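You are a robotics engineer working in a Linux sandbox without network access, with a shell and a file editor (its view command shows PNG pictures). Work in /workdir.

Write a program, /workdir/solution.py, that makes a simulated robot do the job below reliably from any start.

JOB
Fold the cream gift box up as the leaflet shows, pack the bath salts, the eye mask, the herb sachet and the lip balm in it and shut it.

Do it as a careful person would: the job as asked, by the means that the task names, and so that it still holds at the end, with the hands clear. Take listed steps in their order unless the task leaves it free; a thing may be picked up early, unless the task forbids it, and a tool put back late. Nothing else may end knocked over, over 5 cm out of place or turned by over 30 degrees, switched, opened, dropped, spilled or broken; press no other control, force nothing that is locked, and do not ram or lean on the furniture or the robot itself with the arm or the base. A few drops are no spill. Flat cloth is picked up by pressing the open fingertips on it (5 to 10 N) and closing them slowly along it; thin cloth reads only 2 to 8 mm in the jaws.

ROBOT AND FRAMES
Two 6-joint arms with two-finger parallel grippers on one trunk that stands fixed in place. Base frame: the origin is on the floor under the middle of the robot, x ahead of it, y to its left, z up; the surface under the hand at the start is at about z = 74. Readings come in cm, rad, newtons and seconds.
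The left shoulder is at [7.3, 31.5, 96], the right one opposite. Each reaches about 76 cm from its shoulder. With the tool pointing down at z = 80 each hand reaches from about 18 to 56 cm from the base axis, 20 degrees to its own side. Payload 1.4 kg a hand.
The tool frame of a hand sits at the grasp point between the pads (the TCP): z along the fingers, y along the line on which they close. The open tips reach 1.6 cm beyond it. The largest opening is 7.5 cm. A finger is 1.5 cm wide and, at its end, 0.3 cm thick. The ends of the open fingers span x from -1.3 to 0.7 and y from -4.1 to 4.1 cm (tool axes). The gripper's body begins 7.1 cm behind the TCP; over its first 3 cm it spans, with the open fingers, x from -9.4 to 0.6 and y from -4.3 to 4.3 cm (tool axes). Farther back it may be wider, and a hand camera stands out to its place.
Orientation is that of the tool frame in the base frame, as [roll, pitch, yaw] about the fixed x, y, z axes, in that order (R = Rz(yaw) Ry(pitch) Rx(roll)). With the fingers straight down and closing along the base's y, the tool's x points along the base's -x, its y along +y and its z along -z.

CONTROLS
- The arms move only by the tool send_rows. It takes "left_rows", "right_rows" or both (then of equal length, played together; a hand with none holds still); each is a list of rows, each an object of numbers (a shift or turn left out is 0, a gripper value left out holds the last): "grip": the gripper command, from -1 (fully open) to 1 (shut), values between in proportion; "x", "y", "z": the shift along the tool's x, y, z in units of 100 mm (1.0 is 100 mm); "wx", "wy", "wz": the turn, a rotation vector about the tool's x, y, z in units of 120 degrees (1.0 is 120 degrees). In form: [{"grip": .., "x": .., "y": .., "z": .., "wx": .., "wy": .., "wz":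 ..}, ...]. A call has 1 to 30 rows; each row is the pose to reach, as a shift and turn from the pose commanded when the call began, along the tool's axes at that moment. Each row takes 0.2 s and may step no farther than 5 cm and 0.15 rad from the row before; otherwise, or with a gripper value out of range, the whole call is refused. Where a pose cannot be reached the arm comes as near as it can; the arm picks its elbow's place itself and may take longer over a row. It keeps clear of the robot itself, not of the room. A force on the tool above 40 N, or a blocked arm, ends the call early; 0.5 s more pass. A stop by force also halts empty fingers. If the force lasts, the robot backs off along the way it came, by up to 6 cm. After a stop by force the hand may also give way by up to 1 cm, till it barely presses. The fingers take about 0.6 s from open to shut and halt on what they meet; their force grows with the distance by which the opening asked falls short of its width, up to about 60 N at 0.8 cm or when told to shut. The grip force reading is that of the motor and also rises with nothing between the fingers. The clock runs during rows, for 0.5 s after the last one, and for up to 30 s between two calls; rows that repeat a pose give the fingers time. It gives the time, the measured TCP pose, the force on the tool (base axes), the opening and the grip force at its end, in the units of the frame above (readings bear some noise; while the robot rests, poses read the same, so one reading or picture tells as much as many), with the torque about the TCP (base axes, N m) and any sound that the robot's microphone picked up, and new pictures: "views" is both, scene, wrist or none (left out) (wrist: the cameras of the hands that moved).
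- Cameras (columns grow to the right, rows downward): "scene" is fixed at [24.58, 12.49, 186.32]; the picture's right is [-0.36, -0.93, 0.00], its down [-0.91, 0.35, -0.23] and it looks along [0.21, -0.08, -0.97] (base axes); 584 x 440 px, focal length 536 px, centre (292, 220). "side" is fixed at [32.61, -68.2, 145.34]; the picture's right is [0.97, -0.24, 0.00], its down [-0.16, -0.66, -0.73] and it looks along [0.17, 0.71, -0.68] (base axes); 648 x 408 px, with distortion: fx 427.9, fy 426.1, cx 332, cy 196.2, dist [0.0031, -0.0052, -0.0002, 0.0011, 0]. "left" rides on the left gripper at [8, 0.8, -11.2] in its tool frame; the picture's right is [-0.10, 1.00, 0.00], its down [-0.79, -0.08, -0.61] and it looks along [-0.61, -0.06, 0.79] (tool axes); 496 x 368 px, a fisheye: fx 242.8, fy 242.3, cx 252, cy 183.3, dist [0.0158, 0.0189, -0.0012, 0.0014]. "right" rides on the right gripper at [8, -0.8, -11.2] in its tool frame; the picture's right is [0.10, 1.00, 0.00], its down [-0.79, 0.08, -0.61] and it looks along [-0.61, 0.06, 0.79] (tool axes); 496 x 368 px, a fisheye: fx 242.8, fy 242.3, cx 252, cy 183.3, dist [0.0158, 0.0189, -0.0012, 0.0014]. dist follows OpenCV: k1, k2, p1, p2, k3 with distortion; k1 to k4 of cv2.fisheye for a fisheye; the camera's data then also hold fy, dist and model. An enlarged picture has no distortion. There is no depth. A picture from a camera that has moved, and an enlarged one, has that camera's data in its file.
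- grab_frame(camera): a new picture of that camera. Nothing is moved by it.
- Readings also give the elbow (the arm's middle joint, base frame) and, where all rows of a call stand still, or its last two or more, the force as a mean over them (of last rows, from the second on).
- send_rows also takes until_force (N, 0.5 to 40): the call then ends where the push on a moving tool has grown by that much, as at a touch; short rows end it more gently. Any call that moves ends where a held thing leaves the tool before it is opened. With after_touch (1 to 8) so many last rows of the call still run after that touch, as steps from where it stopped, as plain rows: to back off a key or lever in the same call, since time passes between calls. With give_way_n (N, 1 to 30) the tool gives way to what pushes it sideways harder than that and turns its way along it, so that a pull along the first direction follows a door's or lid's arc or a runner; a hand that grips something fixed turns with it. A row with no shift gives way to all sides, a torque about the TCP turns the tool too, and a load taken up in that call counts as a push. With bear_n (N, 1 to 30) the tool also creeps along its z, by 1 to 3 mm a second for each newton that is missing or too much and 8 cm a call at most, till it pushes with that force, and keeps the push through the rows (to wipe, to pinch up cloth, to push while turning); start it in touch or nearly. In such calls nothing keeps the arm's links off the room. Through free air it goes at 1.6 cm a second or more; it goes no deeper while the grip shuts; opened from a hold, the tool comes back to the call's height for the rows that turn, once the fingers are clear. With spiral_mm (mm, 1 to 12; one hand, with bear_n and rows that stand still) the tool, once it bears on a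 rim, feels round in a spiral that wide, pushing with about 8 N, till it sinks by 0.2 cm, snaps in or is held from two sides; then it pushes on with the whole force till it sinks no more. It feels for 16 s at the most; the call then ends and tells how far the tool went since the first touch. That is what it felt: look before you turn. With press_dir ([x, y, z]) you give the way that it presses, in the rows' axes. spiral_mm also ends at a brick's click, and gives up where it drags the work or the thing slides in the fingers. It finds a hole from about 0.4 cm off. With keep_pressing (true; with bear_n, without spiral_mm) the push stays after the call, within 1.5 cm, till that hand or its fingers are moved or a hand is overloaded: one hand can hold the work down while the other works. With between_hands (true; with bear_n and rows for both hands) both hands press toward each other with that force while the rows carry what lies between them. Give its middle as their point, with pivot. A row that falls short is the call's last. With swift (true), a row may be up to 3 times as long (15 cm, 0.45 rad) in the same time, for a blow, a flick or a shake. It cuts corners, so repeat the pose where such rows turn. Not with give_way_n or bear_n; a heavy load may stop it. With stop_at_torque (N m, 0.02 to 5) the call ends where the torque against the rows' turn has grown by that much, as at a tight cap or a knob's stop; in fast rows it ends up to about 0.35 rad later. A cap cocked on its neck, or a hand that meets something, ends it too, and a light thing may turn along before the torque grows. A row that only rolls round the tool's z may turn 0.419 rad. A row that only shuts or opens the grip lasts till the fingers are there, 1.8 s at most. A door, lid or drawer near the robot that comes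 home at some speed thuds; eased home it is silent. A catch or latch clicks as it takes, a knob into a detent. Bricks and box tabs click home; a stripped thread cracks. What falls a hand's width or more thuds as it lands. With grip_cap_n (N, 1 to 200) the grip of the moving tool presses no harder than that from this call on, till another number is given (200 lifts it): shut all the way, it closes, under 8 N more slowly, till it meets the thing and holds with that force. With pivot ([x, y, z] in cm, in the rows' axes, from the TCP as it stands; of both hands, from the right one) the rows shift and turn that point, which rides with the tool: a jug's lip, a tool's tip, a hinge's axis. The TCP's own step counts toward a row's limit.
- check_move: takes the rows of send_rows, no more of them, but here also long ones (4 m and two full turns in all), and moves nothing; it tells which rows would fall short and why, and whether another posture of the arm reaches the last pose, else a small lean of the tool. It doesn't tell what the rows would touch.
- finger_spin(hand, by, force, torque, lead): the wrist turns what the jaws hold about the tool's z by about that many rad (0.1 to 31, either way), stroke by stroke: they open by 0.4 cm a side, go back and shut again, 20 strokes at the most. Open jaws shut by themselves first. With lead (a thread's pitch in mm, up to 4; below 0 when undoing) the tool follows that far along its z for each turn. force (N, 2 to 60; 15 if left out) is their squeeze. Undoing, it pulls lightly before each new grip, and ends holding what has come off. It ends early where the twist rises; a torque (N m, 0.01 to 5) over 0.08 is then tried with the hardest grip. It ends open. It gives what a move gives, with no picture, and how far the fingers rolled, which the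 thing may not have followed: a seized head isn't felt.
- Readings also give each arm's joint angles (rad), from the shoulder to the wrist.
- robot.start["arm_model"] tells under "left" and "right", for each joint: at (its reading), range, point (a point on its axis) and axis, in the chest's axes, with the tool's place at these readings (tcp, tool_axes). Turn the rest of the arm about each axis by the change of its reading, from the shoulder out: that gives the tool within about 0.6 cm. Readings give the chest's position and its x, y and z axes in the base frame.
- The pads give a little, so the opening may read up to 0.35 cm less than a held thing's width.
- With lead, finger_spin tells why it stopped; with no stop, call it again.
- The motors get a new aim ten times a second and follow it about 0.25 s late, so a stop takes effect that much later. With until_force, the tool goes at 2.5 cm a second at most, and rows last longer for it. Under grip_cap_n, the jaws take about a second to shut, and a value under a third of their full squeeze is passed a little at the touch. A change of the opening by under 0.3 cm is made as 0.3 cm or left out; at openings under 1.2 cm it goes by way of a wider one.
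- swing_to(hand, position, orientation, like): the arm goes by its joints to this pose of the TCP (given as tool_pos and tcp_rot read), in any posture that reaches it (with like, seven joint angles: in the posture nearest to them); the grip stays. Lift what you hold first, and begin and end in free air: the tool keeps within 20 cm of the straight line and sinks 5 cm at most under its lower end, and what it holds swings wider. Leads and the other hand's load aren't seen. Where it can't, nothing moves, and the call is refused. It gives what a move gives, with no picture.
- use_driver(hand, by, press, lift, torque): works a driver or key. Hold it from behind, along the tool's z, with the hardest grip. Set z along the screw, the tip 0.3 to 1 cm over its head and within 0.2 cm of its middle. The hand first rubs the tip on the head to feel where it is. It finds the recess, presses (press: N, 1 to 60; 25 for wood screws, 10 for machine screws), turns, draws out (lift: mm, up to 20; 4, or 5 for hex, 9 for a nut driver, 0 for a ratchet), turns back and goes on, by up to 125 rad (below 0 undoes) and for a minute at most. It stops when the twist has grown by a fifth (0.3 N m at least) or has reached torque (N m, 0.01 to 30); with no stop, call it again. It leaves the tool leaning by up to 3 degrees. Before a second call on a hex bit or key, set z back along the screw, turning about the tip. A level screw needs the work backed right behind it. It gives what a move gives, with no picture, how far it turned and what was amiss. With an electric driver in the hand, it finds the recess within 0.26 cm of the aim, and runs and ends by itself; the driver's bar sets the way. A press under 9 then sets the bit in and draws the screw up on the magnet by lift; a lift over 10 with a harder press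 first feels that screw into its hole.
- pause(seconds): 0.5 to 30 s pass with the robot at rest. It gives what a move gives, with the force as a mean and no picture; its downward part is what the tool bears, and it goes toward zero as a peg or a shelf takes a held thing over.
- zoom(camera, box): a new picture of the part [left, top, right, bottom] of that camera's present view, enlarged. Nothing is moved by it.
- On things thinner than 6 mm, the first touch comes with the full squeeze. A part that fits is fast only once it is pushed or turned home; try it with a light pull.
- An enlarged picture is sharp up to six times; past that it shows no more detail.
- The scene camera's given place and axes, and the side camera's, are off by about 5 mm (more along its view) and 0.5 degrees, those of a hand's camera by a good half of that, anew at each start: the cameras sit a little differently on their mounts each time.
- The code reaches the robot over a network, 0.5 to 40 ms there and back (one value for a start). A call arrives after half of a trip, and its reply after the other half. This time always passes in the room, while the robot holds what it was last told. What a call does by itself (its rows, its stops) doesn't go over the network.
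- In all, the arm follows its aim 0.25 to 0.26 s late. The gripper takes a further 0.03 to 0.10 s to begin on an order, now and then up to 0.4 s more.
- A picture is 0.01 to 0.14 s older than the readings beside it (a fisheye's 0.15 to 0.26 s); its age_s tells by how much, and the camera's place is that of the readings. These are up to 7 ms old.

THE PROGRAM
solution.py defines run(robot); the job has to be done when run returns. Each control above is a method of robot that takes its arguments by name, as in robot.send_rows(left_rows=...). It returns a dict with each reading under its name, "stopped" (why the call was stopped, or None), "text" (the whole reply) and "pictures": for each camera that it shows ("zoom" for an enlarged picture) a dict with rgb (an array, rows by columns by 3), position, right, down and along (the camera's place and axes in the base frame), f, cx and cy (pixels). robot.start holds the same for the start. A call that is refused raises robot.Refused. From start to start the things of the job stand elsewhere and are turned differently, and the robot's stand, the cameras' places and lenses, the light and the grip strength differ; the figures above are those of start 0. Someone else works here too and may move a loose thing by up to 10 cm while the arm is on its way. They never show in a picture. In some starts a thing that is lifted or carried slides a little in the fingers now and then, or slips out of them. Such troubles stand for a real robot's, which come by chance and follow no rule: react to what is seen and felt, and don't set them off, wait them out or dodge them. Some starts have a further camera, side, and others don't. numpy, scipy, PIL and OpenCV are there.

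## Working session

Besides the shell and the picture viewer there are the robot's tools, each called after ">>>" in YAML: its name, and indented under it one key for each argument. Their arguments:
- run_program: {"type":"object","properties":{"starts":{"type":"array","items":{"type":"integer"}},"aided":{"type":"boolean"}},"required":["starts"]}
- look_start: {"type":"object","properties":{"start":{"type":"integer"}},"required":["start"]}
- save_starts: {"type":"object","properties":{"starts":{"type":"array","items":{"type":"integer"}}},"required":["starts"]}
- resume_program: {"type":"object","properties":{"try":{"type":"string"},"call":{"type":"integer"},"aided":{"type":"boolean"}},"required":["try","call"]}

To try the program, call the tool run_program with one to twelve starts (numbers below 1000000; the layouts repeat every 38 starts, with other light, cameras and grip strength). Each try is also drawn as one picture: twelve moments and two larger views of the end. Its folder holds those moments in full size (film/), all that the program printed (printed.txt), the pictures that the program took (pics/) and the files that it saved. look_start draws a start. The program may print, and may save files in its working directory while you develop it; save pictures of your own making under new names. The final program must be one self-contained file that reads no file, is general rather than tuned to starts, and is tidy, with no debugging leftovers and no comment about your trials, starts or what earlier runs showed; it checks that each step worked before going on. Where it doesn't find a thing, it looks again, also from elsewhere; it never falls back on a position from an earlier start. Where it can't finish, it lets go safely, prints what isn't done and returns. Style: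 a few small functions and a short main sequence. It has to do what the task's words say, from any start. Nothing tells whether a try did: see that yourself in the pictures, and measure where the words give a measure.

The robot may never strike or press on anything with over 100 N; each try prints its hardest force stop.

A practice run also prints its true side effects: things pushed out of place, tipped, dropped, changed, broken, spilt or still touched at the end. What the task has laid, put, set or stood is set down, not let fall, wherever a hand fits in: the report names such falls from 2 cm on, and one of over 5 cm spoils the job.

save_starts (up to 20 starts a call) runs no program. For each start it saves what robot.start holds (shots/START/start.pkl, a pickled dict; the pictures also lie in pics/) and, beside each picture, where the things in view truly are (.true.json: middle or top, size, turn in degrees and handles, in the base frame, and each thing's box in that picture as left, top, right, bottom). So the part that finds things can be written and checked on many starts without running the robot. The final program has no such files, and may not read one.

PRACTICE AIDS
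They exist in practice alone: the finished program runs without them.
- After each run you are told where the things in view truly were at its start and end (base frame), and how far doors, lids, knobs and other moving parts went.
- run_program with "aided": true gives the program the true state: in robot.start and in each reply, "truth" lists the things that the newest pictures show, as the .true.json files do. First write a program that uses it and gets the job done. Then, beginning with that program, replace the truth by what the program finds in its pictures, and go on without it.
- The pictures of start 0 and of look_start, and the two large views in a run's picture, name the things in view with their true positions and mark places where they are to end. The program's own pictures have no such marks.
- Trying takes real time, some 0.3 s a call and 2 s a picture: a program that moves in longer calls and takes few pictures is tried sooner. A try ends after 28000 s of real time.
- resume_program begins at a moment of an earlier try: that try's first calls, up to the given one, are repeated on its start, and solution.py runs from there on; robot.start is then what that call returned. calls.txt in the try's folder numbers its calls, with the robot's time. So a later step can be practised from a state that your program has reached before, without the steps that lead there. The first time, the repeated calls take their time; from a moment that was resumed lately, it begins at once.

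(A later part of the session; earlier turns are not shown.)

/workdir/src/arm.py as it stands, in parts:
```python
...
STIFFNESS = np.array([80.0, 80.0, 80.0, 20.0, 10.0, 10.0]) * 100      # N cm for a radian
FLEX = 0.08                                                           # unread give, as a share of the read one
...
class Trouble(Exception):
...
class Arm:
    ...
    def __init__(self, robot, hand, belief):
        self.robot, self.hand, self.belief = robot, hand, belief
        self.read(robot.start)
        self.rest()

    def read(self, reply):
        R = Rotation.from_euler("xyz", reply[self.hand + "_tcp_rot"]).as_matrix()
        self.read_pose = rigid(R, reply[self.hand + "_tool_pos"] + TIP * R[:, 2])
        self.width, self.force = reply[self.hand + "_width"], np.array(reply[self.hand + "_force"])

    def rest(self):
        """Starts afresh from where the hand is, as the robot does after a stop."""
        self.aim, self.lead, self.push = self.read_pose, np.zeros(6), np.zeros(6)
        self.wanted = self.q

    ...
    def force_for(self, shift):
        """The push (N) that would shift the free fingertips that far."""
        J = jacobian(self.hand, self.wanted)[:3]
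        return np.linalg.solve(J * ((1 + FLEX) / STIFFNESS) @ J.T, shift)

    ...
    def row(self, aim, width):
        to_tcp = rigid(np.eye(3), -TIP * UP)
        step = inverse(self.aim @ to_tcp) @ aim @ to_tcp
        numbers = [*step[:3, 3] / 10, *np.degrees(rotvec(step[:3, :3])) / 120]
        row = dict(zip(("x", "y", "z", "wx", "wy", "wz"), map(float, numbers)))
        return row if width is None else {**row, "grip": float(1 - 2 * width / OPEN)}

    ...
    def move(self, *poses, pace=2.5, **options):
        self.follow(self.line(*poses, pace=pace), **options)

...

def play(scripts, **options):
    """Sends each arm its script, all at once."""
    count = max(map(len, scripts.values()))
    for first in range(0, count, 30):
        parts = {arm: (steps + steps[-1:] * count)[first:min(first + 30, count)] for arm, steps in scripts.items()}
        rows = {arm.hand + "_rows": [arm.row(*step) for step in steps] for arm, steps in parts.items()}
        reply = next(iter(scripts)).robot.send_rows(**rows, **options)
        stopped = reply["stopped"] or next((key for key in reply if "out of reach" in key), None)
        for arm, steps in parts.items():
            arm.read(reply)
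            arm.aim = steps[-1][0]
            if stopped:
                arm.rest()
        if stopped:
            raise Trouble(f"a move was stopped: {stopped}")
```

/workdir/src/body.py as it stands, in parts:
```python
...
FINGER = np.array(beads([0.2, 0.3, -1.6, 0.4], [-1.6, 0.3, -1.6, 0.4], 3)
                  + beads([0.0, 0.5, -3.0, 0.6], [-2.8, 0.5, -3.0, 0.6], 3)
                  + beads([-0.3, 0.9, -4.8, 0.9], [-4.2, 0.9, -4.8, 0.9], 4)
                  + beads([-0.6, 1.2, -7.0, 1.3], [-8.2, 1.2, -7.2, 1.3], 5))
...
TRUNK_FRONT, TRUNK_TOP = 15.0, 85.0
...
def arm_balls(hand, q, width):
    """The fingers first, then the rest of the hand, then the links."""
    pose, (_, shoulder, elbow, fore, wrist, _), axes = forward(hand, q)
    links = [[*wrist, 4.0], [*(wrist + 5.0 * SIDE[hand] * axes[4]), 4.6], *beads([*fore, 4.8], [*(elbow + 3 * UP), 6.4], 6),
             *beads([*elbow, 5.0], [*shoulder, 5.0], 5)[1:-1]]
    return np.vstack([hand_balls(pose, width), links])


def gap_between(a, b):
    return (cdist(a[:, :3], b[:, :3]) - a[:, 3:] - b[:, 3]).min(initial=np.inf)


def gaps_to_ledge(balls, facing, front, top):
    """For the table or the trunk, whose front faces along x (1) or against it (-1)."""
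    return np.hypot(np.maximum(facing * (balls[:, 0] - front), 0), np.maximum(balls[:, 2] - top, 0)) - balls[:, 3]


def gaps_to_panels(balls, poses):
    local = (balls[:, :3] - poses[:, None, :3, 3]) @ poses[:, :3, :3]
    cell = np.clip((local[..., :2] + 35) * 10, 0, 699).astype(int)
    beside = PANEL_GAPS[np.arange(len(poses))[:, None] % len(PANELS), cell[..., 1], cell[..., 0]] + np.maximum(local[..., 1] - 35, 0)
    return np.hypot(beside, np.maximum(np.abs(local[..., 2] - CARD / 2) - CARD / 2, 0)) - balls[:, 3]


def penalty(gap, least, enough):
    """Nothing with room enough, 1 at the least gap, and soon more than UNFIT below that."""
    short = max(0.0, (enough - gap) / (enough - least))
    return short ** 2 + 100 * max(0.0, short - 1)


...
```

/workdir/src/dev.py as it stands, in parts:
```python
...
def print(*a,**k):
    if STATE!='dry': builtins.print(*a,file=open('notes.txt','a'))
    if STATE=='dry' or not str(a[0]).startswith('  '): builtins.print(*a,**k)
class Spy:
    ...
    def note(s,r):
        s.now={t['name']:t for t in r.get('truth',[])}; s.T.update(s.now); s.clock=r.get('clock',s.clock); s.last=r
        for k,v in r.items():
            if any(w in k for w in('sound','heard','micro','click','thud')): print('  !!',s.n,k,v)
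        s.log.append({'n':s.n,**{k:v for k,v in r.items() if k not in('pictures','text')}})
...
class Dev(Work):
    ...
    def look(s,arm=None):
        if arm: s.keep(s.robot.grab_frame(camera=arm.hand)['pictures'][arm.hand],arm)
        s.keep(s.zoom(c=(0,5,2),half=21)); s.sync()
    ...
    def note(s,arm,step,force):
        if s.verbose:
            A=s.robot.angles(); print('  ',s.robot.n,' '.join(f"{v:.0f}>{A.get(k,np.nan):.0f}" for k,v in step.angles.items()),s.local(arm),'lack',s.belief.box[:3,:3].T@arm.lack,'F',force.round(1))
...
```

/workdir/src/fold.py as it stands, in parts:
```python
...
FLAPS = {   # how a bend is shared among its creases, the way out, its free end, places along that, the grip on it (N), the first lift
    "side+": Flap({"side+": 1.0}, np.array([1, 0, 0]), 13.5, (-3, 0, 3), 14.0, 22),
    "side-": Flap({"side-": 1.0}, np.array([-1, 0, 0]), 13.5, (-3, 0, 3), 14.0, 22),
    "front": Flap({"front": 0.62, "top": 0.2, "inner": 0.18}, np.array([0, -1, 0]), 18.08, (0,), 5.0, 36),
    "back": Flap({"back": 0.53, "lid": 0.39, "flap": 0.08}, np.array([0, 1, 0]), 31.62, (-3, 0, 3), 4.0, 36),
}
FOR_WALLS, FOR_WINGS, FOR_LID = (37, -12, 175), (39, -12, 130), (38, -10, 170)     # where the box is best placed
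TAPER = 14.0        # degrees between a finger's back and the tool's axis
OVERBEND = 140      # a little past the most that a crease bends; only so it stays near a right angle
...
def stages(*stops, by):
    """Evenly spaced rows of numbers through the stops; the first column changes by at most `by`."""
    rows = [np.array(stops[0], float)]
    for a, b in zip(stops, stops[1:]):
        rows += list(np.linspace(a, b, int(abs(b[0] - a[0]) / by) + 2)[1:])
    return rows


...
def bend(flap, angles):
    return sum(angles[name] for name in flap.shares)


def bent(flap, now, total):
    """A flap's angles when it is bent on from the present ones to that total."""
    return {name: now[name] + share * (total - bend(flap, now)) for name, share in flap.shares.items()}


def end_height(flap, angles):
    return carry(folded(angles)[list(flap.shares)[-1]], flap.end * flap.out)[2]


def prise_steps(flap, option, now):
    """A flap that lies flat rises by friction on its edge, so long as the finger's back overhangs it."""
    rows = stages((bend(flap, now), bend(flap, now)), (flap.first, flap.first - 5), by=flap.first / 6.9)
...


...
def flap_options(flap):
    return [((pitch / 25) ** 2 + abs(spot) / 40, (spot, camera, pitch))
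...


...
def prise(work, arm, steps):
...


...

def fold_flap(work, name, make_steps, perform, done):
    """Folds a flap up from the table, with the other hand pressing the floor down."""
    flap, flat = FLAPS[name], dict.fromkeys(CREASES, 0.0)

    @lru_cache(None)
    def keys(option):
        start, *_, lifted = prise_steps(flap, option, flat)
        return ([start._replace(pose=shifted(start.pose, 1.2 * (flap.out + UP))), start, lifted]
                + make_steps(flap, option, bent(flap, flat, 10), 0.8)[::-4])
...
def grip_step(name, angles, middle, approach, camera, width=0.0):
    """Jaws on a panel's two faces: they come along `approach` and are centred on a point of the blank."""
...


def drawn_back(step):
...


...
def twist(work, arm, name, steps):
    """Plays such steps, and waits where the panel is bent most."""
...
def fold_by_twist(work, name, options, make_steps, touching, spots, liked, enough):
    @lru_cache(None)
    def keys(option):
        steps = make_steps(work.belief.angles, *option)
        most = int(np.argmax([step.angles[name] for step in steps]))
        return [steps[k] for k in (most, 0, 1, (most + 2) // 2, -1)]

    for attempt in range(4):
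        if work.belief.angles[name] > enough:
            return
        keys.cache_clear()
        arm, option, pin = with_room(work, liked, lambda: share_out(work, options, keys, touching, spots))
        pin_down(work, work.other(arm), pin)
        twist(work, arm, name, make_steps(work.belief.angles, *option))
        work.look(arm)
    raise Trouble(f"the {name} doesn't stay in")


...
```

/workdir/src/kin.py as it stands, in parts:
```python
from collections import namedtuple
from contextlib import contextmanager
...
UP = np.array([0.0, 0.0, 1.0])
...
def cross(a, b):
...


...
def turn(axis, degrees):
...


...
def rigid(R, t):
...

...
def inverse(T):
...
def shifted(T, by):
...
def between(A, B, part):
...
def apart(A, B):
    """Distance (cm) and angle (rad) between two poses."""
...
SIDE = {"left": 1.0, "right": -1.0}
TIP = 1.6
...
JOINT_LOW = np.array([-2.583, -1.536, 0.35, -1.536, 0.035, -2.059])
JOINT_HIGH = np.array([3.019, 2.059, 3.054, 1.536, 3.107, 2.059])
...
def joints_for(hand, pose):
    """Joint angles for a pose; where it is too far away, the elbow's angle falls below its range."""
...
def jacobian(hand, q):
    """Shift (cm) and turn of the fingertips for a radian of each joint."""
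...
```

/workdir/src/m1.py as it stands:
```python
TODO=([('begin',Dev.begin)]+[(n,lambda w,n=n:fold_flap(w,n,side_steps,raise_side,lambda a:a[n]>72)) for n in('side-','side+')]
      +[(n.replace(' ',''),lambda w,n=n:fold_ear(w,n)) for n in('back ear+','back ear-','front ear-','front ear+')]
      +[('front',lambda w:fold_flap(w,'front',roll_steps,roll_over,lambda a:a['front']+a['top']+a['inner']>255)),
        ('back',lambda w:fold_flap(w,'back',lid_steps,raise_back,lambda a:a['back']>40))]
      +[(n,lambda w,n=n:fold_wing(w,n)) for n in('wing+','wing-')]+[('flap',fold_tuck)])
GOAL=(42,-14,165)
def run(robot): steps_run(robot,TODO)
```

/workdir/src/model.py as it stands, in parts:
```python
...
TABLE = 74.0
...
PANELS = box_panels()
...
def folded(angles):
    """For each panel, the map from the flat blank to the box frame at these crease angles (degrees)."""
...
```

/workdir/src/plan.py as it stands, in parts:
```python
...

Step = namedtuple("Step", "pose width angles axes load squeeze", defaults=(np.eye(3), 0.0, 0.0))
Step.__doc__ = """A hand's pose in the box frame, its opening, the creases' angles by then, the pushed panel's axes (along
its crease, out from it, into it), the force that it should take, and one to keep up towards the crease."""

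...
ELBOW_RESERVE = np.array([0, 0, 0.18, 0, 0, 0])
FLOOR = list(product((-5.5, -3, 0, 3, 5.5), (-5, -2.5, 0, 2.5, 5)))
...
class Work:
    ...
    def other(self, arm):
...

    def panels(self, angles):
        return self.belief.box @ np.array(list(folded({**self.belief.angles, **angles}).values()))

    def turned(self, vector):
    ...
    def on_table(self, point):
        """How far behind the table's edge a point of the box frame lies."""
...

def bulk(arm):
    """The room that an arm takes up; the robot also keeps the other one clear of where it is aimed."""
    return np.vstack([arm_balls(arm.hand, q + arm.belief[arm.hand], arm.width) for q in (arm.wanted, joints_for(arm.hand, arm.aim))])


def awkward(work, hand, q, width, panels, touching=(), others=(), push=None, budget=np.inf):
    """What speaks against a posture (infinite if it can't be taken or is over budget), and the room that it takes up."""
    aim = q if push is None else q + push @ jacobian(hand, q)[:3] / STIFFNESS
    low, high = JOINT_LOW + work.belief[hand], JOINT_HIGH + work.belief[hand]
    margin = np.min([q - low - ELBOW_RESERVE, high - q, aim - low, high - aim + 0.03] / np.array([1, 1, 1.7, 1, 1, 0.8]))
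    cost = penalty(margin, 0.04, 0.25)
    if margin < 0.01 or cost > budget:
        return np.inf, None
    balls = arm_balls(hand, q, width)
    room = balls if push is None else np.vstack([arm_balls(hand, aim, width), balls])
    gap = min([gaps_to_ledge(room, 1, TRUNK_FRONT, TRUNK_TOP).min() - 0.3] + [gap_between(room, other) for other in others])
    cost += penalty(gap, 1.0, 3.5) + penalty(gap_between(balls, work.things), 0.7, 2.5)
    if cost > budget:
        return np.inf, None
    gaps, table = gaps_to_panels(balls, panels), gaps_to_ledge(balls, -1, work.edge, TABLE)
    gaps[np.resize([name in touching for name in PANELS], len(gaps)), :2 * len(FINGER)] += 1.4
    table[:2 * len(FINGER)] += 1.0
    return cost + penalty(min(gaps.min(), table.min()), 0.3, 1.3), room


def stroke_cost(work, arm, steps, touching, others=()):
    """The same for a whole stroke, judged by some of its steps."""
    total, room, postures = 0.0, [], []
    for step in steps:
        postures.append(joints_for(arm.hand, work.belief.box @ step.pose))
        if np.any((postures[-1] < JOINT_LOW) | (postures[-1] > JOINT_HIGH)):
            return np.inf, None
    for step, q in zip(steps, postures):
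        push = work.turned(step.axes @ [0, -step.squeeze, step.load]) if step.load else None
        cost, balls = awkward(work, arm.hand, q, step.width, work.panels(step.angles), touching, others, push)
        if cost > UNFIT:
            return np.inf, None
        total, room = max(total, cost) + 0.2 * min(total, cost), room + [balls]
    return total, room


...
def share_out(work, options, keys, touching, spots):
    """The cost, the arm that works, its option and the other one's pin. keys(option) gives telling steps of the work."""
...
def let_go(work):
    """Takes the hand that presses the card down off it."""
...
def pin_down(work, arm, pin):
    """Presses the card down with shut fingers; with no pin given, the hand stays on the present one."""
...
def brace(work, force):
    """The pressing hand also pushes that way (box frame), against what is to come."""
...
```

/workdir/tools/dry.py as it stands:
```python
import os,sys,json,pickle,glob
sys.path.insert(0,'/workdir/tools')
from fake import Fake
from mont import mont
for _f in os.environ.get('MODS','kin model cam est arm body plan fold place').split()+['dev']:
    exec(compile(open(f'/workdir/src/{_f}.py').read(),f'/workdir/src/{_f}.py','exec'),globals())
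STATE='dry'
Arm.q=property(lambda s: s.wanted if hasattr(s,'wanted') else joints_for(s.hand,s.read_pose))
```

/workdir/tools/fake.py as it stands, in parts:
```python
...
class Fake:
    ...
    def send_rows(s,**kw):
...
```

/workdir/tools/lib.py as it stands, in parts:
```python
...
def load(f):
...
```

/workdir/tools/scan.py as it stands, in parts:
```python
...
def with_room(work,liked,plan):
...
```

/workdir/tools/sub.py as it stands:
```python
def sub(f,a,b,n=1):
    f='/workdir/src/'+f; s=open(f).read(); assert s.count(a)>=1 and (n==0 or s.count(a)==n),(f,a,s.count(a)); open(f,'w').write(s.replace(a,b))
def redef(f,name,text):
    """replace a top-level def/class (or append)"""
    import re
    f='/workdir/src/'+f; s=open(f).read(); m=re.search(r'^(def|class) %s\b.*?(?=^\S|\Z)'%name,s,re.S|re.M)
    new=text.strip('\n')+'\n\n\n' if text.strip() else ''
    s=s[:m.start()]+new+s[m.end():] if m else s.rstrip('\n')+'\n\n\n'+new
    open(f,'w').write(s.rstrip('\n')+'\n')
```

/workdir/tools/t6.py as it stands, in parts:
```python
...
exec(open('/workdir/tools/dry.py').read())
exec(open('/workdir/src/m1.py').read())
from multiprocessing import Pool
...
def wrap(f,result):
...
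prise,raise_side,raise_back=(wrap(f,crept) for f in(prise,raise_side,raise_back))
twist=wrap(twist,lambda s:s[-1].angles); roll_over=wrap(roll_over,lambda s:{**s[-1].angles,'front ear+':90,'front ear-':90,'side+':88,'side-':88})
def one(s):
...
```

```bash
cd /workdir && cut -c1-130 runs/045_start37/notes.txt | head -70
```

```text
  plan 3.1 at [ 37.   -12.   175.01] left (3, 1, 12) pin [0.  2.5] [0.14 0.63 0.77] [ 1.  -0.2 -0. ] 14.3s
  plan 2.1 at [ 37.   -12.   160.01] left (3, 1, 24) pin [-3.  0.] [-0.23  0.46  0.86] [ 0.4  0.9 -0.4] 10.8s
  aim 0.77 [-0.08  0.19  0.06]
  slid True [ 37.   -12.    74.   160.01] [ 37.1  -11.8   74.   160.01]
  plan 2.1 at [ 37.1  -11.8  160.01] left (3, 1, 24) pin [-3.  0.] [-0.23  0.46  0.86] [ 0.4  0.9 -0.4] 12.7s
  aim 0.91 [-0.31  0.09  0.09]
   92 0>-0 [13.71 -3.8   0.13] lack [-0.01  0.8   0.15] F [0.3 0.8 0.1]
   93 3>6 [13.18 -4.68  0.61] lack [ 0.51  0.93 -0.21] F [  0.  -14.    0.4]
   94 3>6 [13.17 -4.67  0.63] lack [ 0.52  0.92 -0.23] F [ -1.5 -14.   -1.4]
   95 6>5 [13.16 -4.68  0.53] lack [0.52 0.93 0.14] F [ -3. -14.  -3.]
   96 6>5 [13.16 -4.69  0.52] lack [0.52 0.94 0.16] F [ -4.1 -14.   -3.7]
   97 9>4 [13.19 -4.67  0.47] lack [0.46 0.93 0.47] F [ -5.2 -14.   -4. ]
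   98 9>4 [13.18 -4.66  0.5 ] lack [0.47 0.92 0.44] F [ -5.9 -14.   -3.8]
   99 13>6 [13.19 -4.65  0.63] lack [0.42 0.9  0.59] F [ -6.7 -14.   -3.5]
   100 13>8 [13.17 -4.63  0.83] lack [0.44 0.89 0.39] F [ -7.4 -14.   -3.1]
   101 16>8 [13.17 -4.61  0.82] lack [0.38 0.87 0.67] F [ -8.2 -14.   -3. ]
   102 16>9 [13.13 -4.63  0.87] lack [0.42 0.88 0.62] F [ -8.8 -14.   -2.5]
   103 19>0 [5.94 0.17 3.88] lack [ 7.54 -3.92 -2.12] F [ -9.5 -14.   -1.9]
  aim 1.00 [ 0.02 -0.06 -0.05]
   111 0>0 [13.79 -4.05  0.08] lack [-0.09  1.05  0.12] F [0.3 1.  0.1]
   112 3>8 [13.51 -4.51  0.7 ] lack [ 0.16  0.74 -0.34] F [  0.  -14.    0.4]
   113 6>7 [13.48 -4.56  0.77] lack [ 0.18  0.79 -0.14] F [ -1.3 -14.   -1.1]
   114 9>0 [ 5.15 -3.48  3.11] lack [ 8.47 -0.28 -2.21] F [ -2.4 -14.   -1.9]
  aim 1.00 [0.13 0.14 0.03]
   122 0>0 [13.91 -3.86  0.07] lack [-0.21  0.86  0.13] F [0.2 0.9 0. ]
   123 3>7 [13.66 -4.26  0.66] lack [ 0.18  0.55 -0.31] F [  0.  -14.    0.4]
   124 7>9 [13.62 -4.28  0.81] lack [ 0.2   0.58 -0.2 ] F [ -1.  -14.   -0.8]
   125 10>9 [13.62 -4.29  0.81] lack [0.18 0.59 0.07] F [ -1.9 -14.   -1.5]
   126 13>9 [13.6  -4.31  0.83] lack [0.15 0.6  0.31] F [ -2.5 -14.   -1.7]
   127 16>10 [13.59 -4.3   0.94] lack [0.1  0.6  0.47] F [ -3.  -14.   -1.3]
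   128 19>12 [13.55 -4.31  1.11] lack [0.07 0.6  0.56] F [ -3.4 -14.   -0.7]
   129 22>15 [13.52 -4.29  1.3 ] lack [0.01 0.59 0.62] F [ -3.8 -14.    0.2]
  aim 0.99 [-0.13 -0.11  0.03]
   138 0>1 [13.76 -3.85  0.26] lack [-0.06  0.85 -0.03] F [0.3 0.8 0.3]
   139 3>1 [ 4.92 -4.04  3.3 ] lack [ 8.8   0.27 -2.77] F [  0.  -14.    0.4]
  aim 0.99 [ 0.04 -0.05 -0.05]
   147 1>1 [13.88 -3.89  0.06] lack [-0.18  0.89  0.12] F [ 0.2  0.9 -0. ]
   148 4>8 [13.7  -4.16  0.65] lack [ 0.1   0.43 -0.33] F [  0.  -14.    0.4]
   149 7>10 [13.64 -4.23  0.8 ] lack [ 0.14  0.5  -0.22] F [ -0.8 -14.   -0.6]
   150 10>10 [13.63 -4.23  0.83] lack [0.12 0.5  0.01] F [ -1.6 -14.   -1.3]
   151 13>10 [13.65 -4.24  0.82] lack [0.06 0.51 0.28] F [ -2.1 -14.   -1.4]
   152 16>11 [13.63 -4.22  0.92] lack [0.02 0.49 0.43] F [ -2.5 -14.   -1. ]
   153 19>13 [13.6  -4.24  1.15] lack [-0.02  0.51  0.46] F [ -2.8 -14.   -0.3]
   154 22>16 [13.53 -4.24  1.33] lack [-0.04  0.51  0.53] F [ -3.1 -14.    0.5]
  aim 0.96 [0.01 0.09 0.07]
   163 3>3 [13.91 -3.84  0.16] lack [-0.21  0.84  0.05] F [ 0.2  0.8 -0.1]
   164 6>11 [13.74 -4.05  0.82] lack [ 0.09  0.34 -0.43] F [  0.  -14.    0.4]
   165 8>13 [13.69 -4.06  0.99] lack [ 0.13  0.35 -0.35] F [ -0.7 -14.   -0.8]
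   166 11>12 [13.72 -4.06  0.92] lack [ 0.06  0.34 -0.05] F [ -1.4 -14.   -1.7]
   167 14>11 [13.74 -4.06  0.86] lack [-0.    0.35  0.25] F [ -1.8 -14.   -1.7]
   168 17>12 [13.72 -4.09  1.  ] lack [-0.04  0.38  0.34] F [ -2.1 -14.   -1.2]
   169 19>14 [13.67 -4.09  1.19] lack [-0.05  0.38  0.38] F [ -2.3 -14.   -0.5]
   170 22>16 [13.65 -4.1   1.3 ] lack [-0.11  0.39  0.5 ] F [ -2.4 -14.    0.2]
TROUBLE the side+ doesn't stay up
== trouble call 172 t=292 real 228 box [38.1, -11.3, 74.1] 153.0 0 s+=4 s-=79 fE-=-1 bE-=-1
```

```bash
cd /workdir
python3 - <<'E'
import sys; sys.path.insert(0,'tools')
from sub import *
sub('fold.py','14.0, 22)','11.0, 22)',2)
sub('plan.py','''Step = namedtuple("Step", "pose width angles axes load squeeze", defaults=(np.eye(3), 0.0, 0.0))''','''Step = namedtuple("Step", "pose width angles axes load squeeze base", defaults=(np.eye(3), 0.0, 0.0, "floor"))''')
sub('plan.py','''the force that it should take, and one to keep up towards the crease."""''','''the force that it should take, one to keep up towards the crease, and the panel
that lies on the table."""''')
sub('plan.py','''    def panels(self, angles):
        return self.belief.box @ np.array(list(folded({**self.belief.angles, **angles}).values()))''','''    def panels(self, angles, base="floor"):
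        maps = folded({**self.belief.angles, **angles})
        return self.belief.box @ inverse(maps[base]) @ np.array(list(maps.values()))''')
sub('plan.py','work.panels(step.angles)','work.panels(step.angles, step.base)',2)
redef('plan.py','sweep','''
def sweep(work, arm, steps, offset=0.0, most=15.0):
    """Pushes a panel through the steps, adding force for as long as the fingertips lag. Tells whether they stayed on it."""
    extra, width = np.zeros(3), arm.width
    for step in steps:
        axes = work.turned(step.axes)
        for _ in range(2):
            force = extra + axes @ [0, -step.squeeze, step.load]
            arm.move(shifted(work.belief.box @ step.pose, offset), push=force / max(1.0, np.linalg.norm(force) / most),
                     pace=np.interp(step.squeeze, (3, 6, 10), (0.6, 0.3, 0.15)),
                     width=None if abs(step.width - width) < 0.3 else (width, step.width))
            width, (_, out, into) = step.width, arm.lack @ axes
            work.note(arm, step, force @ axes)
            if step.squeeze > 3.5 and out > 1.3:
                return False
            lag = axes @ [0, 0 if step.squeeze else out, max(into, 0)]
            more = 0.6 * arm.force_for(lag)
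            extra = 0.75 * extra + more / max(1.0, np.linalg.norm(more) / 3)
            if np.linalg.norm(lag) < 0.9:
                break
    return True
''')
redef('fold.py','fold_flap','''
def fold_flap(work, name, make_steps, perform, done, may_prise=True):
    """Folds a flap up from the table, with the other hand pressing the floor down."""
    flap, failed = FLAPS[name], []
    spots = [(cross([*spot, 0], flap.out)[2] ** 2 / 8 + (spot @ flap.out[:2] - 2) ** 2 / 60, spot) for spot in FLOOR]

    def gap(option):
        """The room under the flap's end; a fingertip can't stand on the table close to its edge."""
        height, behind = end_height(flap, work.belief.angles), work.on_table(flap.end * flap.out + option[0] * cross(flap.out, UP))
        return 1.3 if behind < -2.0 else min(height, 1.3) if behind > 2.0 or height > 0.8 else -1.0

    @lru_cache(None)
    def keys(option, room):
        now = work.belief.angles
        steps = make_steps(flap, option, now if room > 0.3 else bent(flap, now, 10), max(room, 0.8))
        start = steps[0] if room > 0.3 else prise_steps(flap, option, now)[0]
        lifted = [] if room > 0.3 else prise_steps(flap, option, now)[-1:]
        return steps[::-4] + [start, start._replace(pose=shifted(start.pose, 1.2 * (flap.out + UP)))] + lifted

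    def plan():
        options = [(cost + failed.count(option), option) for cost, option in flap_options(flap) if gap(option) > (-1 if may_prise else 0.3)]
        return share_out(work, options, lambda option: keys(option, gap(option)), flap.shares, spots)

    for attempt in range(7):
        before = bend(flap, work.belief.angles)
        if done(work.belief.angles):
            return
        keys.cache_clear()
        arm, option, pin = with_room(work, FOR_WALLS, plan)
        pin_down(work, work.other(arm), pin)
        brace(work, 0.5 * flap.force * flap.out)
        if gap(option) > 0.3:
            perform(work, arm, make_steps(flap, option, work.belief.angles, gap(option)))
        else:
            prise(work, arm, prise_steps(flap, option, work.belief.angles))
        work.look(arm)
        if bend(flap, work.belief.angles) < before + 3:
            failed.append(option)
    raise Trouble(f"the {name} doesn't stay up")
''')
redef('fold.py','tip_floor','''
def tip_floor(work, near, far):
    """Starts the near side's crease: one hand presses that side down, the other lifts the floor by the far one."""
    s = PANELS[far][2][0]

    def make_steps(now, spot, slant, camera, end):
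        hold = grip_step(far, {far: now[far]}, (s * 11.8, spot), turn(UP, slant) @ [-s, 0, 0], camera)
        steps = [hold._replace(pose=inverse(folded({near: a})[near]) @ hold.pose, angles={near: a}, base=near)
                 for a, in stages((now[near] / 2,), (end,), (8,), by=5)]
        return [drawn_back(steps[0]._replace(width=3.5)), steps[0]._replace(width=3.5), *steps, drawn_back(steps[-1])]

    options = [(abs(spot) / 10 + (slant / 30) ** 2 + (42 - end) / 10, (spot, slant, camera, end))
               for spot, slant, camera, end in product((0, -3, 3), (0, -15, 15, -30, 30), (1, -1), (42, 33))]
    spots = [(abs(y) / 10, (-s * 10.6, y)) for y in (-5, -2.5, 0, 2.5, 5)]
    fold_by_twist(work, near, options, make_steps, (near, far), spots, FOR_WALLS, 10)


def fold_sides(work):
    far, near = ("side-", "side+") if work.turned([1, 0, 0])[0] < 0 else ("side+", "side-")
    fold_flap(work, far, side_steps, raise_side, lambda now: now[far] > 72)
    if work.edge < OVERHANG_FROM:
        tip_floor(work, near, far)
    fold_flap(work, near, side_steps, raise_side, lambda now: now[near] > 72, may_prise=False)
''')
sub('fold.py','TAPER = 14.0','OVERHANG_FROM = 27  # with the table\'s edge so far off, the near side can stick out over it\nTAPER = 14.0')
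sub('fold.py','''        twist(work, arm, name, make_steps(work.belief.angles, *option))
        work.look(arm)''','''        steps = make_steps(work.belief.angles, *option)
        twist(work, arm, name, steps)
        if steps[0].base != "floor":
            let_go(work)
        work.look(arm)''')
s=open('src/m1.py').read()
s=s.replace("""[(n,lambda w,n=n:fold_flap(w,n,side_steps,raise_side,lambda a:a[n]>72)) for n in('side-','side+')]""","""[('side-',lambda w:fold_flap(w,'side-',side_steps,raise_side,lambda a:a['side-']>72)),('side+',fold_sides)]""")
open('src/m1.py','w').write(s)
s=open('tools/t6.py').read()
s=s.replace("twist=wrap(twist,lambda s:s[-1].angles)","twist=wrap(twist,lambda s:s[-1].angles if s[0].base=='floor' else {s[0].base:17})")
open('tools/t6.py','w').write(s)
E
export OMP_NUM_THREADS=1 OPENBLAS_NUM_THREADS=1; V=1 timeout 550 python3 tools/t6.py 37 0 | cut -c1-150; python3 tools/mk.py m1.py backear+ 39:37 side-
```

```text
START 37 [ 34.3   -6.1  176.01] edge 19.6
side-
  plan 1.9 at [ 34.3   -6.1  176.01] right (3, 1, 12) pin [ 5.5 -0. ] [ 0.27 -0.26  0.93] [-0.  -1.  -0.3] 4.9s
  plan 0.7 at [ 34.3   -6.1  176.01] right (3, 1, 12) pin stay 0.3s
side+
  plan 3.2 at [ 34.3   -6.1  176.01] left (0, 30, -1, 42) pin [10.6  5. ] [-0.07  0.37  0.93] [ 0.2 -0.9  0.4] 3.1s
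  plan 5.1 at [ 37.   -12.   175.01] left (3, 1, 33) pin [-3. -0.] [-0.07  0.37  0.93] [ 0.6  0.8 -0.3] 6.9s
  plan 2.6 at [ 37.   -12.   160.01] left (3, 1, 24) pin [-3.  0.] [-0.23  0.46  0.86] [ 0.4  0.9 -0.4] 7.7s
  slid True [ 37.   -12.    74.   160.01] [ 37.   -12.    74.   160.01]
  plan 2.6 at [ 37.   -12.   160.01] left (3, 1, 24) pin [-3. -0.] [-0.23  0.46  0.86] [ 0.4  0.9 -0.4] 7.3s
backear+
  plan 1.1 at [ 37.   -12.   160.01] right (1, 30, 0, 145) pin [  0.  -15.5] [-0.04 -0.2   0.98] [-0.2 -1.  -0.2] 0.3s
backear-
  plan -0.9 at [ 37.   -12.   160.01] right (1, 0, 0, 145) pin stay 0.7s
frontear-
  plan 1.6 at [ 37.   -12.   160.01] right (-1, 30, 0, 145) pin [  4.  -15.5] [ 0.33 -0.18  0.93] [ 0.5  0.9 -0. ] 1.2s
frontear+
  plan 0.3 at [ 37.   -12.   160.01] left (-1, 15, 0, 145) pin [-4. 23.] [-0.09  0.19  0.98] [-0.4  0.9 -0.2] 0.1s
front
  plan 1.7 at [ 37.   -12.   160.01] left (0, -1, -12) pin [0.  2.5] [0.27 0.26 0.93] [ 0.7 -0.7  0. ] 3.3s
  plan 0.5 at [ 37.   -12.   160.01] left (0, -1, -12) pin stay 0.1s
back
  plan 2.1 at [ 37.   -12.   160.01] right (-3, 1, 0) pin [0. 5.] [ 0.16 -0.62  0.77] [ 1.   0.2 -0. ] 5.3s
  plan 0.3 at [ 37.   -12.   160.01] right (-3, 1, 0) pin stay 0.3s
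wing+
  plan 2.9 at [ 37.   -12.   160.01] right (15, 24, 0, 137) pin [ 0.  -2.5] [0.2  0.07 0.98] [ 0.9  0.3 -0.2] 0.5s
wing-
  plan 2.5 at [ 39.   -12.   130.01] right (0, 24, 0, 137) pin [ 5.5 -2.5] [ 0.07 -0.2   0.98] [ 0.3 -0.9 -0.2] 0.1s
  slid True [ 39.   -12.    74.   130.01] [ 39.   -12.    74.   130.01]
  plan 2.5 at [ 39.   -12.   130.01] right (0, 24, 0, 137) pin [ 5.5 -2.5] [ 0.07 -0.2   0.98] [ 0.3 -0.9 -0.2] 0.2s
flap
  plan 2.4 at [ 39.   -12.   130.01] right (1, 0, -3, -15, 125) pin [ 5.5 -2.5] [ 0.14 -0.15  0.98] [ 1.  -0.  -0.1] 2.0s
END 299 595 48

START 0 [  47.1    -4.6  -178.01] edge 29.6
side-
  plan 1.4 at [  37.    -12.   -178.01] right (0, -1, 0) pin [3. 0.] [ 0.46 -0.23  0.86] [-0.4 -0.9 -0. ] 0.7s
  slid True [  37.    -12.     74.   -178.01] [  37.    -12.     74.   -178.01]
  plan 1.4 at [  37.    -12.   -178.01] right (0, -1, 0) pin [3. 0.] [ 0.46 -0.23  0.86] [-0.4 -0.9 -0. ] 0.7s
  plan 0.1 at [  37.    -12.   -178.01] right (0, -1, 12) pin stay 0.2s
side+
  plan 9.5 at [  37.    -12.   -178.01] right (0, 1, -24) pin [0. 0.] [-0.07 -0.51  0.86] [ 0.6 -0.7 -0.4] 0.7s
  plan 2.4 at [  37.    -12.   -170.01] right (-3, 1, 0) pin [-3.  0.] [-0.14 -0.5   0.86] [ 0.5 -0.8 -0.4] 5.3s
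  slid True [  37.    -12.     74.   -170.01] [  37.    -12.     74.   -170.01]
  plan 2.4 at [  37.    -12.   -170.01] right (-3, 1, 0) pin [-3.  0.] [-0.14 -0.5   0.86] [ 0.5 -0.8 -0.4] 5.8s
backear+
  plan 0.1 at [  37.    -12.   -170.01] right (1, 0, 0, 145) pin [ -4.  -15.5] [-0.13 -0.16  0.98] [-0.6 -0.7 -0.2] 1.0s
backear-
  plan -0.9 at [  37.    -12.   -170.01] right (1, 0, 0, 145) pin stay 0.7s
frontear-
  plan 1.3 at [  37.    -12.   -170.01] right (-1, 15, 0, 145) pin [ -0.  -15.5] [ 0.31 -0.21  0.93] [0.6 0.8 0. ] 1.2s
frontear+
  plan 0.6 at [  37.    -12.   -170.01] right (-1, 0, 0, 145) pin [ -4.  -15.5] [-0.1  -0.36  0.93] [ 1.  -0.3 -0. ] 1.0s
front
  plan 1.6 at [  37.    -12.   -170.01] left (0, -1, -12) pin [-0.   2.5] [0.18 0.33 0.93] [ 0.9 -0.5 -0. ] 5.3s
  plan 0.2 at [  37.    -12.   -170.01] left (0, -1, -12) pin stay 0.1s
back
  plan 5.2 at [  37.    -12.   -170.01] right (3, 1, 0) pin [-3.  0.] [-0.18 -0.62  0.77] [ 0.5 -0.7 -0.5] 9.0s
  plan 5.5 at [  37.    -12.   -185.01] right (0, 1, 0) pin [-5.5 -2.5] [-0.22 -0.47  0.86] [-0.4 -0.8 -0.5] 8.5s
  plan 2.4 at [  37.    -12.   -200.01] right (0, 1, -12) pin [0. 5.] [ 0.16 -0.62  0.77] [ 1.   0.2 -0. ] 4.6s
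  slid True [  37.    -12.     74.   -200.01] [  37.    -12.     74.   -200.01]
  plan 2.4 at [  37.    -12.   -200.01] right (0, 1, -12) pin [0. 5.] [ 0.16 -0.62  0.77] [ 1.   0.2 -0. ] 4.7s
wing+
  plan 2.9 at [  37.    -12.   -200.01] right (15, 24, 0, 137) pin [ 0.  -2.5] [0.2  0.07 0.98] [ 0.9  0.3 -0.2] 0.5s
wing-
  plan 2.5 at [  39.    -12.   -230.02] right (0, 24, 0, 137) pin [ 5.5 -2.5] [ 0.07 -0.2   0.98] [ 0.3 -0.9 -0.2] 0.1s
  slid True [  39.    -12.     74.   -230.02] [  39.    -12.     74.   -230.02]
  plan 2.5 at [  39.    -12.   -230.02] right (0, 24, 0, 137) pin [ 5.5 -2.5] [ 0.07 -0.2   0.98] [ 0.3 -0.9 -0.2] 0.1s
flap
  plan 2.4 at [  39.    -12.   -230.02] right (1, 0, -3, -15, 125) pin [ 5.5 -2.5] [ 0.14 -0.15  0.98] [ 1.  -0.  -0.1] 1.9s
END 293 592 63

039_start37 call 67
```

>>> resume_program:
  try: "039_start37"
  call: 67
  aided: true

```text
start 37: the program ran to its end; ended at 129 s after 7 calls; force stops 0; side effects: gift box right side is still touched; picture: runs/046_start37/film.png
truly, at the start (base frame, cm): cream gift box middle [34.3, -6.1, 74.1], turned 176.0 degrees; bath salts middle [38.8, 39.3, 76.2], turned -179.0 degrees; cream gift box inside top [34.3, -6.3, 74.3], turned 176.0 degrees; eye mask middle [38.2, 31.7, 76.1], turned 176.0 degrees; herb sachet middle [37.7, 16.5, 76.1], turned 175.0 degrees; lip balm middle [38.3, 24.1, 76.2], turned -178.0 degrees; gift board middle [38.4, 27.9, 74.6], turned 178.0 degrees; cream gift box right side middle [23.3, -5.3, 74.1], turned to 0.0 degrees (shut 90.0, open 0.0); cream gift box right front ear middle [24.0, 5.1, 74.1], turned to -0.0 degrees (shut 90.0, open 0.0); cream gift box front wall middle [35.1, 4.2, 74.1], turned to -0.0 degrees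 (shut 90.0, open 0.0); cream gift box right back ear middle [22.5, -15.6, 74.1], turned to 0.0 degrees (shut 90.0, open 0.0); cream gift box wall top middle [35.3, 7.0, 74.1], turned to -0.0 degrees (shut 90.0, open 0.0); cream gift box back wall middle [33.6, -16.5, 74.1], turned to -0.0 degrees (shut 90.0, open 0.0); cream gift box inner wall middle [35.5, 9.7, 74.1], turned to 0.0 degrees (shut 90.0, open 0.0); cream gift box left side middle [45.4, -6.9, 74.1], turned to 0.0 degrees (shut 90.0, open 0.0); cream gift box left front ear middle [46.2, 3.6, 74.1], turned to -0.0 degrees (shut 90.0, open 0.0)
truly, at the end (base frame, cm): cream gift box middle [34.4, -6.1, 74.2], turned 176.0 degrees; bath salts middle [38.8, 39.3, 76.2], turned -179.0 degrees; cream gift box inside top [34.4, -6.3, 74.3], turned 176.0 degrees; eye mask middle [38.2, 31.7, 76.1], turned 176.0 degrees; herb sachet middle [37.7, 16.5, 76.1], turned 175.0 degrees; lip balm middle [38.3, 24.1, 76.2], turned -178.0 degrees; cream gift box right side middle [23.3, -5.3, 74.1], turned to -0.0 degrees (shut 90.0, open 0.0); cream gift box right front ear middle [24.1, 5.1, 74.2], turned to 0.0 degrees (shut 90.0, open 0.0); cream gift box right back ear middle [22.6, -15.6, 74.2], turned to 0.0 degrees (shut 90.0, open 0.0); cream gift box front wall middle [35.1, 4.2, 74.2], turned to 0.0 degrees (shut 90.0, open 0.0); cream gift box wall top middle [35.3, 7.0, 74.2], turned to -0.0 degrees (shut 90.0, open 0.0); cream gift box back wall middle [33.7, -16.5, 74.2], turned to 0.0 degrees (shut 90.0, open 0.0); cream gift box inner wall middle [35.5, 9.8, 74.2], turned to -0.0 degrees (shut 90.0, open 0.0); cream gift box left side middle [43.5, -6.8, 76.6], turned to 79.2 degrees (shut 90.0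, open 0.0); cream gift box left front ear middle [44.3, 3.7, 76.5], turned to -1.1 degrees (shut 90.0, open 0.0); cream gift box right lid wing middle [22.9, -25.9, 74.1], turned to 0.0 degrees (shut 90.0, open 0.0)
truly, parts that move: cream gift box right side turns from 90 (shut) to 0 (open) degrees: 0 at the start, 0 to 0 on the way, -0 at the end; cream gift box right front ear turns from 90 (shut) to 0 (open) degrees: -0 at the start, -0 to -0 on the way, 0 at the end; cream gift box front wall turns from 90 (shut) to 0 (open) degrees: -0 at the start, -0 to -0 on the way, 0 at the end; cream gift box right back ear turns from 90 (shut) to 0 (open) degrees: 0 at the start, 0 to 0 on the way, 0 at the end; cream gift box wall top turns from 90 (shut) to 0 (open) degrees: -0 at the start, -0 to -0 on the way, -0 at the end; cream gift box back wall turns from 90 (shut) to 0 (open) degrees: -0 at the start, -0 to -0 on the way, 0 at the end; cream gift box inner wall turns from 90 (shut) to 0 (open) degrees: 0 at the start, 0 to 0 on the way, -0 at the end; cream gift box left side turns from 90 (shut) to 0 (open) degrees: 0 at the start, 0 to 79.2 on the way, 79.2 at the end
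TROUBLE a move was stopped: right hand out of reach, approached as far as the arm can
== trouble call 74 t=129 real 17 box [34.4, -6.1, 74.2] 176.0 0 s-=79 fE-=-1 bE-=-1
```

```bash
cd /workdir && cut -c1-130 runs/046_start37/notes.txt | head -70
```

```text
  plan 2.9 at [ 34.4   -6.1  176.01] left (0, 30, -1, 33) pin [10.6 -2.5] [-0.04  0.2   0.98] [-0.2  1.  -0.2] 2.7s
TROUBLE a move was stopped: right hand out of reach, approached as far as the arm can
== trouble call 74 t=129 real 17 box [34.4, -6.1, 74.2] 176.0 0 s-=79 fE-=-1 bE-=-1
```

```bash
cd /workdir && cat > tools/why.py <<'E'
"""why.py RUN [last n]: the last calls of a run with my model's gaps"""
exec(open('/workdir/tools/dry.py').read())
d=pickle.load(open(sorted(glob.glob('/workdir/runs/%03d_*'%int(sys.argv[1].split(':')[0])+''.join(sys.argv[1].split(':')[1:])))[0]+'/log.pkl','rb'))
L=[l for l in d['log'] if 'left_tool_pos' in l][-int((sys.argv+[3])[2]):]
for l in L:
    print(l['n'],l.get('stopped'),[v for k,v in l.items() if 'reach' in k]); B={}
    for h in SIDE:
        R=Rotation.from_euler('xyz',l[h+'_tcp_rot']).as_matrix(); T=rigid(R,l[h+'_tool_pos']+TIP*R[:,2]); q=joints_for(h,T)
        J=[j for j in d['joints'] if j[1]==h and j[0]<=l['n']]; aim=J[-1][4] if J else q; B[h]=np.vstack([arm_balls(h,q,0),arm_balls(h,aim,0)]); g=gaps_to_ledge(B[h],1,TRUNK_FRONT,TRUNK_TOP)
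        print('  ',h,T[:3,3],'z',R[:,2],'x',R[:,0],'q',q,'F',l[h+'_force'],f'trunk {g.min():.1f} ball {g.argmin()}')
    print('   arms',round(gap_between(*B.values()),1))
E
python3 tools/why.py 46
```

```text
72 None []
   left [25.52 43.08 94.49] z [ 0.01  0.02 -1.  ] x [-0.78  0.63  0.  ] q [-0.41 -0.09  1.99  1.23  1.58 -1.09] F [0.0, -0.3, 1.6] trunk 12.6 ball 55
   right [24.01 -2.49 74.68] z [-0.01  0.2  -0.98] x [ 0.17 -0.97 -0.2 ] q [ 1.01  0.5   2.14  0.34  1.46 -0.71] F [-0.4, -1.0, 6.6] trunk 3.1 ball 94
   arms 25.4
73 None []
   left [25.53 43.07 94.49] z [ 0.01  0.02 -1.  ] x [-0.78  0.63  0.  ] q [-0.41 -0.09  1.99  1.23  1.58 -1.09] F [-0.9, -0.9, 1.7] trunk 12.6 ball 55
   right [23.82 -2.6  74.57] z [-0.01  0.2  -0.98] x [ 0.17 -0.97 -0.2 ] q [ 1.02  0.5   2.14  0.34  1.45 -0.71] F [-0.8, -1.9, 17.9] trunk 1.7 ball 94
   arms 25.4
74 None ["row 3 (row 3: the arm would meet the robot's body; short by 0.6 cm and 0.017 rad)"]
   left [25.52 43.08 94.49] z [ 0.01  0.02 -1.  ] x [-0.78  0.63  0.  ] q [-0.41 -0.09  1.99  1.23  1.58 -1.09] F [0.7, -1.2, 1.8] trunk 12.6 ball 55
   right [23.78 -2.71 74.5 ] z [-0.02  0.2  -0.98] x [ 0.17 -0.97 -0.2 ] q [ 1.01  0.5   2.14  0.34  1.45 -0.71] F [1.6, 1.1, 22.2] trunk 1.7 ball 94
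   arms 25.5
```

```bash
cd /workdir && python3 - <<'E'
import sys; sys.path.insert(0,'tools')
from sub import *
redef('plan.py','bulk','''
def bulk(arm):
    """The room that an arm takes up; the robot also keeps the other one clear of where it is aimed."""
    return np.vstack([arm_balls(arm.hand, q, arm.width) for q in (arm.wanted + arm.belief[arm.hand], joints_for(arm.hand, arm.aim))])
''')
redef('plan.py','awkward','''
def awkward(work, hand, q, width, panels, touching=(), others=(), push=None, budget=np.inf):
    """What speaks against a posture (infinite if it can't be taken or is over budget), and the room that it takes up."""
    read = q - work.belief[hand]
    aim = read if push is None else read + push @ jacobian(hand, q)[:3] * (1 + FLEX) / STIFFNESS
    margin = np.min([read - JOINT_LOW - ELBOW_RESERVE, JOINT_HIGH - read, aim - JOINT_LOW, JOINT_HIGH - aim + 0.03]
                    / np.array([1, 1, 1.7, 1, 1, 0.8]))
    cost = penalty(margin, 0.04, 0.25)
    if margin < 0.01 or cost > budget:
        return np.inf, None
    balls = arm_balls(hand, q, width)
    room = np.vstack([balls, arm_balls(hand, aim, width)])
    gap = min([gaps_to_ledge(room, 1, TRUNK_FRONT, TRUNK_TOP).min() - 0.5] + [gap_between(room, other) for other in others])
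    cost += penalty(gap, 1.0, 3.5) + penalty(gap_between(balls, work.things), 0.7, 2.5)
    if cost > budget:
        return np.inf, None
    gaps, table = gaps_to_panels(balls, panels), gaps_to_ledge(balls, -1, work.edge, TABLE)
    gaps[np.resize([name in touching for name in PANELS], len(gaps)), :2 * len(FINGER)] += 1.4
    table[:2 * len(FINGER)] += 1.0
    return cost + penalty(min(gaps.min(), table.min()), 0.3, 1.3), room
''')
redef('arm.py','play','''
def play(scripts, **options):
    """Sends each arm its script, all at once."""
    count = max(map(len, scripts.values()))
    for first in range(0, count, 30):
        parts = {arm: (steps + steps[-1:] * count)[first:min(first + 30, count)] for arm, steps in scripts.items()}
        rows = {arm.hand + "_rows": [arm.row(*step) for step in steps] for arm, steps in parts.items()}
        reply = next(iter(scripts)).robot.send_rows(**rows, **options)
        short = next((why for key, why in reply.items() if "out of reach" in key), None)
        for arm, steps in parts.items():
            arm.read(reply)
            aims = [arm.aim] + [aim for aim, _ in steps]
            if reply["stopped"] or short:
                arm.rest(arm.read_pose if reply["stopped"] else last_reached(aims, short))
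            else:
                arm.aim = aims[-1]
        if reply["stopped"] or short:
            raise Trouble(f"a move was stopped: {reply['stopped'] or short}")


def last_reached(aims, why):
    """Where the aim has got to in a call that fell short."""
    row, *missing = map(float, re.search(r"row (\\d+):.*?short by ([\\d.]+) cm and ([\\d.]+) rad", why).groups())
    before, after = aims[int(row) - 1:int(row) + 1]
    whole = np.array(apart(before, after)) * [1, 20] + 1e-6
    return between(after, before, min(1.0, (np.array(missing) * [1, 20] / whole)[whole.argmax()]))
''')
sub('arm.py','''        self.rest()

    def read''','''        self.rest(self.read_pose)

    def read''')
sub('arm.py','''    def rest(self):
        """Starts afresh from where the hand is, as the robot does after a stop."""
        self.aim, self.lead, self.push = self.read_pose, np.zeros(6), np.zeros(6)''','''    def rest(self, aim):
        """Starts afresh from where the hand is."""
        self.aim, self.lead, self.push = aim, np.zeros(6), np.zeros(6)''')
sub('kin.py','from collections import namedtuple','import re\nfrom collections import namedtuple')
E
python3 tools/mk.py m1.py backear+ 39:37 side-
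```

```text
039_start37 call 67
```

>>> resume_program:
  try: "039_start37"
  call: 67
  aided: true

```text
start 37: the program ran to its end; ended at 207 s after 41 calls; force stops 0; side effects: gift box is still touched; picture: runs/047_start37/film.png
truly, at the start (base frame, cm): cream gift box middle [34.3, -6.1, 74.1], turned 176.0 degrees; bath salts middle [38.8, 39.3, 76.2], turned -179.0 degrees; cream gift box inside top [34.3, -6.3, 74.3], turned 176.0 degrees; eye mask middle [38.2, 31.7, 76.1], turned 176.0 degrees; herb sachet middle [37.7, 16.5, 76.1], turned 175.0 degrees; lip balm middle [38.3, 24.1, 76.2], turned -178.0 degrees; gift board middle [38.4, 27.9, 74.6], turned 178.0 degrees; cream gift box right side middle [23.3, -5.3, 74.1], turned to 0.0 degrees (shut 90.0, open 0.0); cream gift box right front ear middle [24.0, 5.1, 74.1], turned to -0.0 degrees (shut 90.0, open 0.0); cream gift box front wall middle [35.1, 4.2, 74.1], turned to -0.0 degrees (shut 90.0, open 0.0); cream gift box right back ear middle [22.5, -15.6, 74.1], turned to 0.0 degrees (shut 90.0, open 0.0); cream gift box wall top middle [35.3, 7.0, 74.1], turned to -0.0 degrees (shut 90.0, open 0.0); cream gift box back wall middle [33.6, -16.5, 74.1], turned to -0.0 degrees (shut 90.0, open 0.0); cream gift box inner wall middle [35.5, 9.7, 74.1], turned to 0.0 degrees (shut 90.0, open 0.0); cream gift box left side middle [45.4, -6.9, 74.1], turned to 0.0 degrees (shut 90.0, open 0.0); cream gift box left front ear middle [46.2, 3.6, 74.1], turned to -0.0 degrees (shut 90.0, open 0.0)
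truly, at the end (base frame, cm): cream gift box middle [37.1, -11.6, 74.1], turned 160.0 degrees; bath salts middle [38.8, 39.3, 76.2], turned -179.0 degrees; cream gift box inside top [37.1, -11.8, 74.3], turned 160.0 degrees; eye mask middle [38.2, 31.7, 76.1], turned 176.0 degrees; herb sachet middle [37.7, 16.5, 76.1], turned 175.0 degrees; lip balm middle [38.3, 24.1, 76.2], turned -178.0 degrees; cream gift box left side middle [45.7, -14.8, 76.6], turned to 79.2 degrees (shut 90.0, open 0.0); cream gift box right side middle [26.7, -7.8, 74.6], turned to 11.4 degrees (shut 90.0, open 0.0); cream gift box right front ear middle [30.4, 2.0, 74.6], turned to 0.1 degrees (shut 90.0, open 0.0); cream gift box back wall middle [33.6, -21.4, 74.1], turned to 0.0 degrees (shut 90.0, open 0.0); cream gift box left back ear middle [42.2, -24.5, 76.5], turned to -1.0 degrees (shut 90.0, open 0.0); cream gift box front wall middle [40.7, -1.9, 74.2], turned to 0.4 degrees (shut 90.0, open 0.0); cream gift box left front ear middle [49.3, -4.9, 76.5], turned to -1.0 degrees (shut 90.0, open 0.0); cream gift box wall top middle [41.7, 0.7, 74.2], turned to -0.0 degrees (shut 90.0, open 0.0); cream gift box right back ear middle [23.2, -17.5, 74.6], turned to 0.2 degrees (shut 90.0, open 0.0); cream gift box inner wall middle [42.6, 3.3, 74.2], turned to -0.0 degrees (shut 90.0, open 0.0)
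truly, parts that move: cream gift box right side turns from 90 (shut) to 0 (open) degrees: 0 at the start, 0 to 32.1 on the way, 11.4 at the end; cream gift box right front ear turns from 90 (shut) to 0 (open) degrees: -0 at the start, -0 to 0.1 on the way, 0.1 at the end; cream gift box front wall turns from 90 (shut) to 0 (open) degrees: -0 at the start, -0 to 2.1 on the way, 0.4 at the end; cream gift box right back ear turns from 90 (shut) to 0 (open) degrees: 0 at the start, 0 to 0.2 on the way, 0.2 at the end; cream gift box wall top turns from 90 (shut) to 0 (open) degrees: -0 at the start, -0 to -0 on the way, -0 at the end; cream gift box back wall turns from 90 (shut) to 0 (open) degrees: -0 at the start, -0 to 4.3 on the way, 0 at the end; cream gift box inner wall turns from 90 (shut) to 0 (open) degrees: 0 at the start, 0 to 0 on the way, -0 at the end; cream gift box left side turns from 90 (shut) to 0 (open) degrees: 0 at the start, 0 to 85.4 on the way, 79.2 at the end
TROUBLE a move was stopped: row 25 (row 25: the arm would meet the robot's body; short by 0.5 cm and 0.0 rad)
== trouble call 108 t=207 real 111 box [37.1, -11.6, 74.1] 160.0 0 s+=11 s-=79 fE-=-1 wing+=1 bE-=-1
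```

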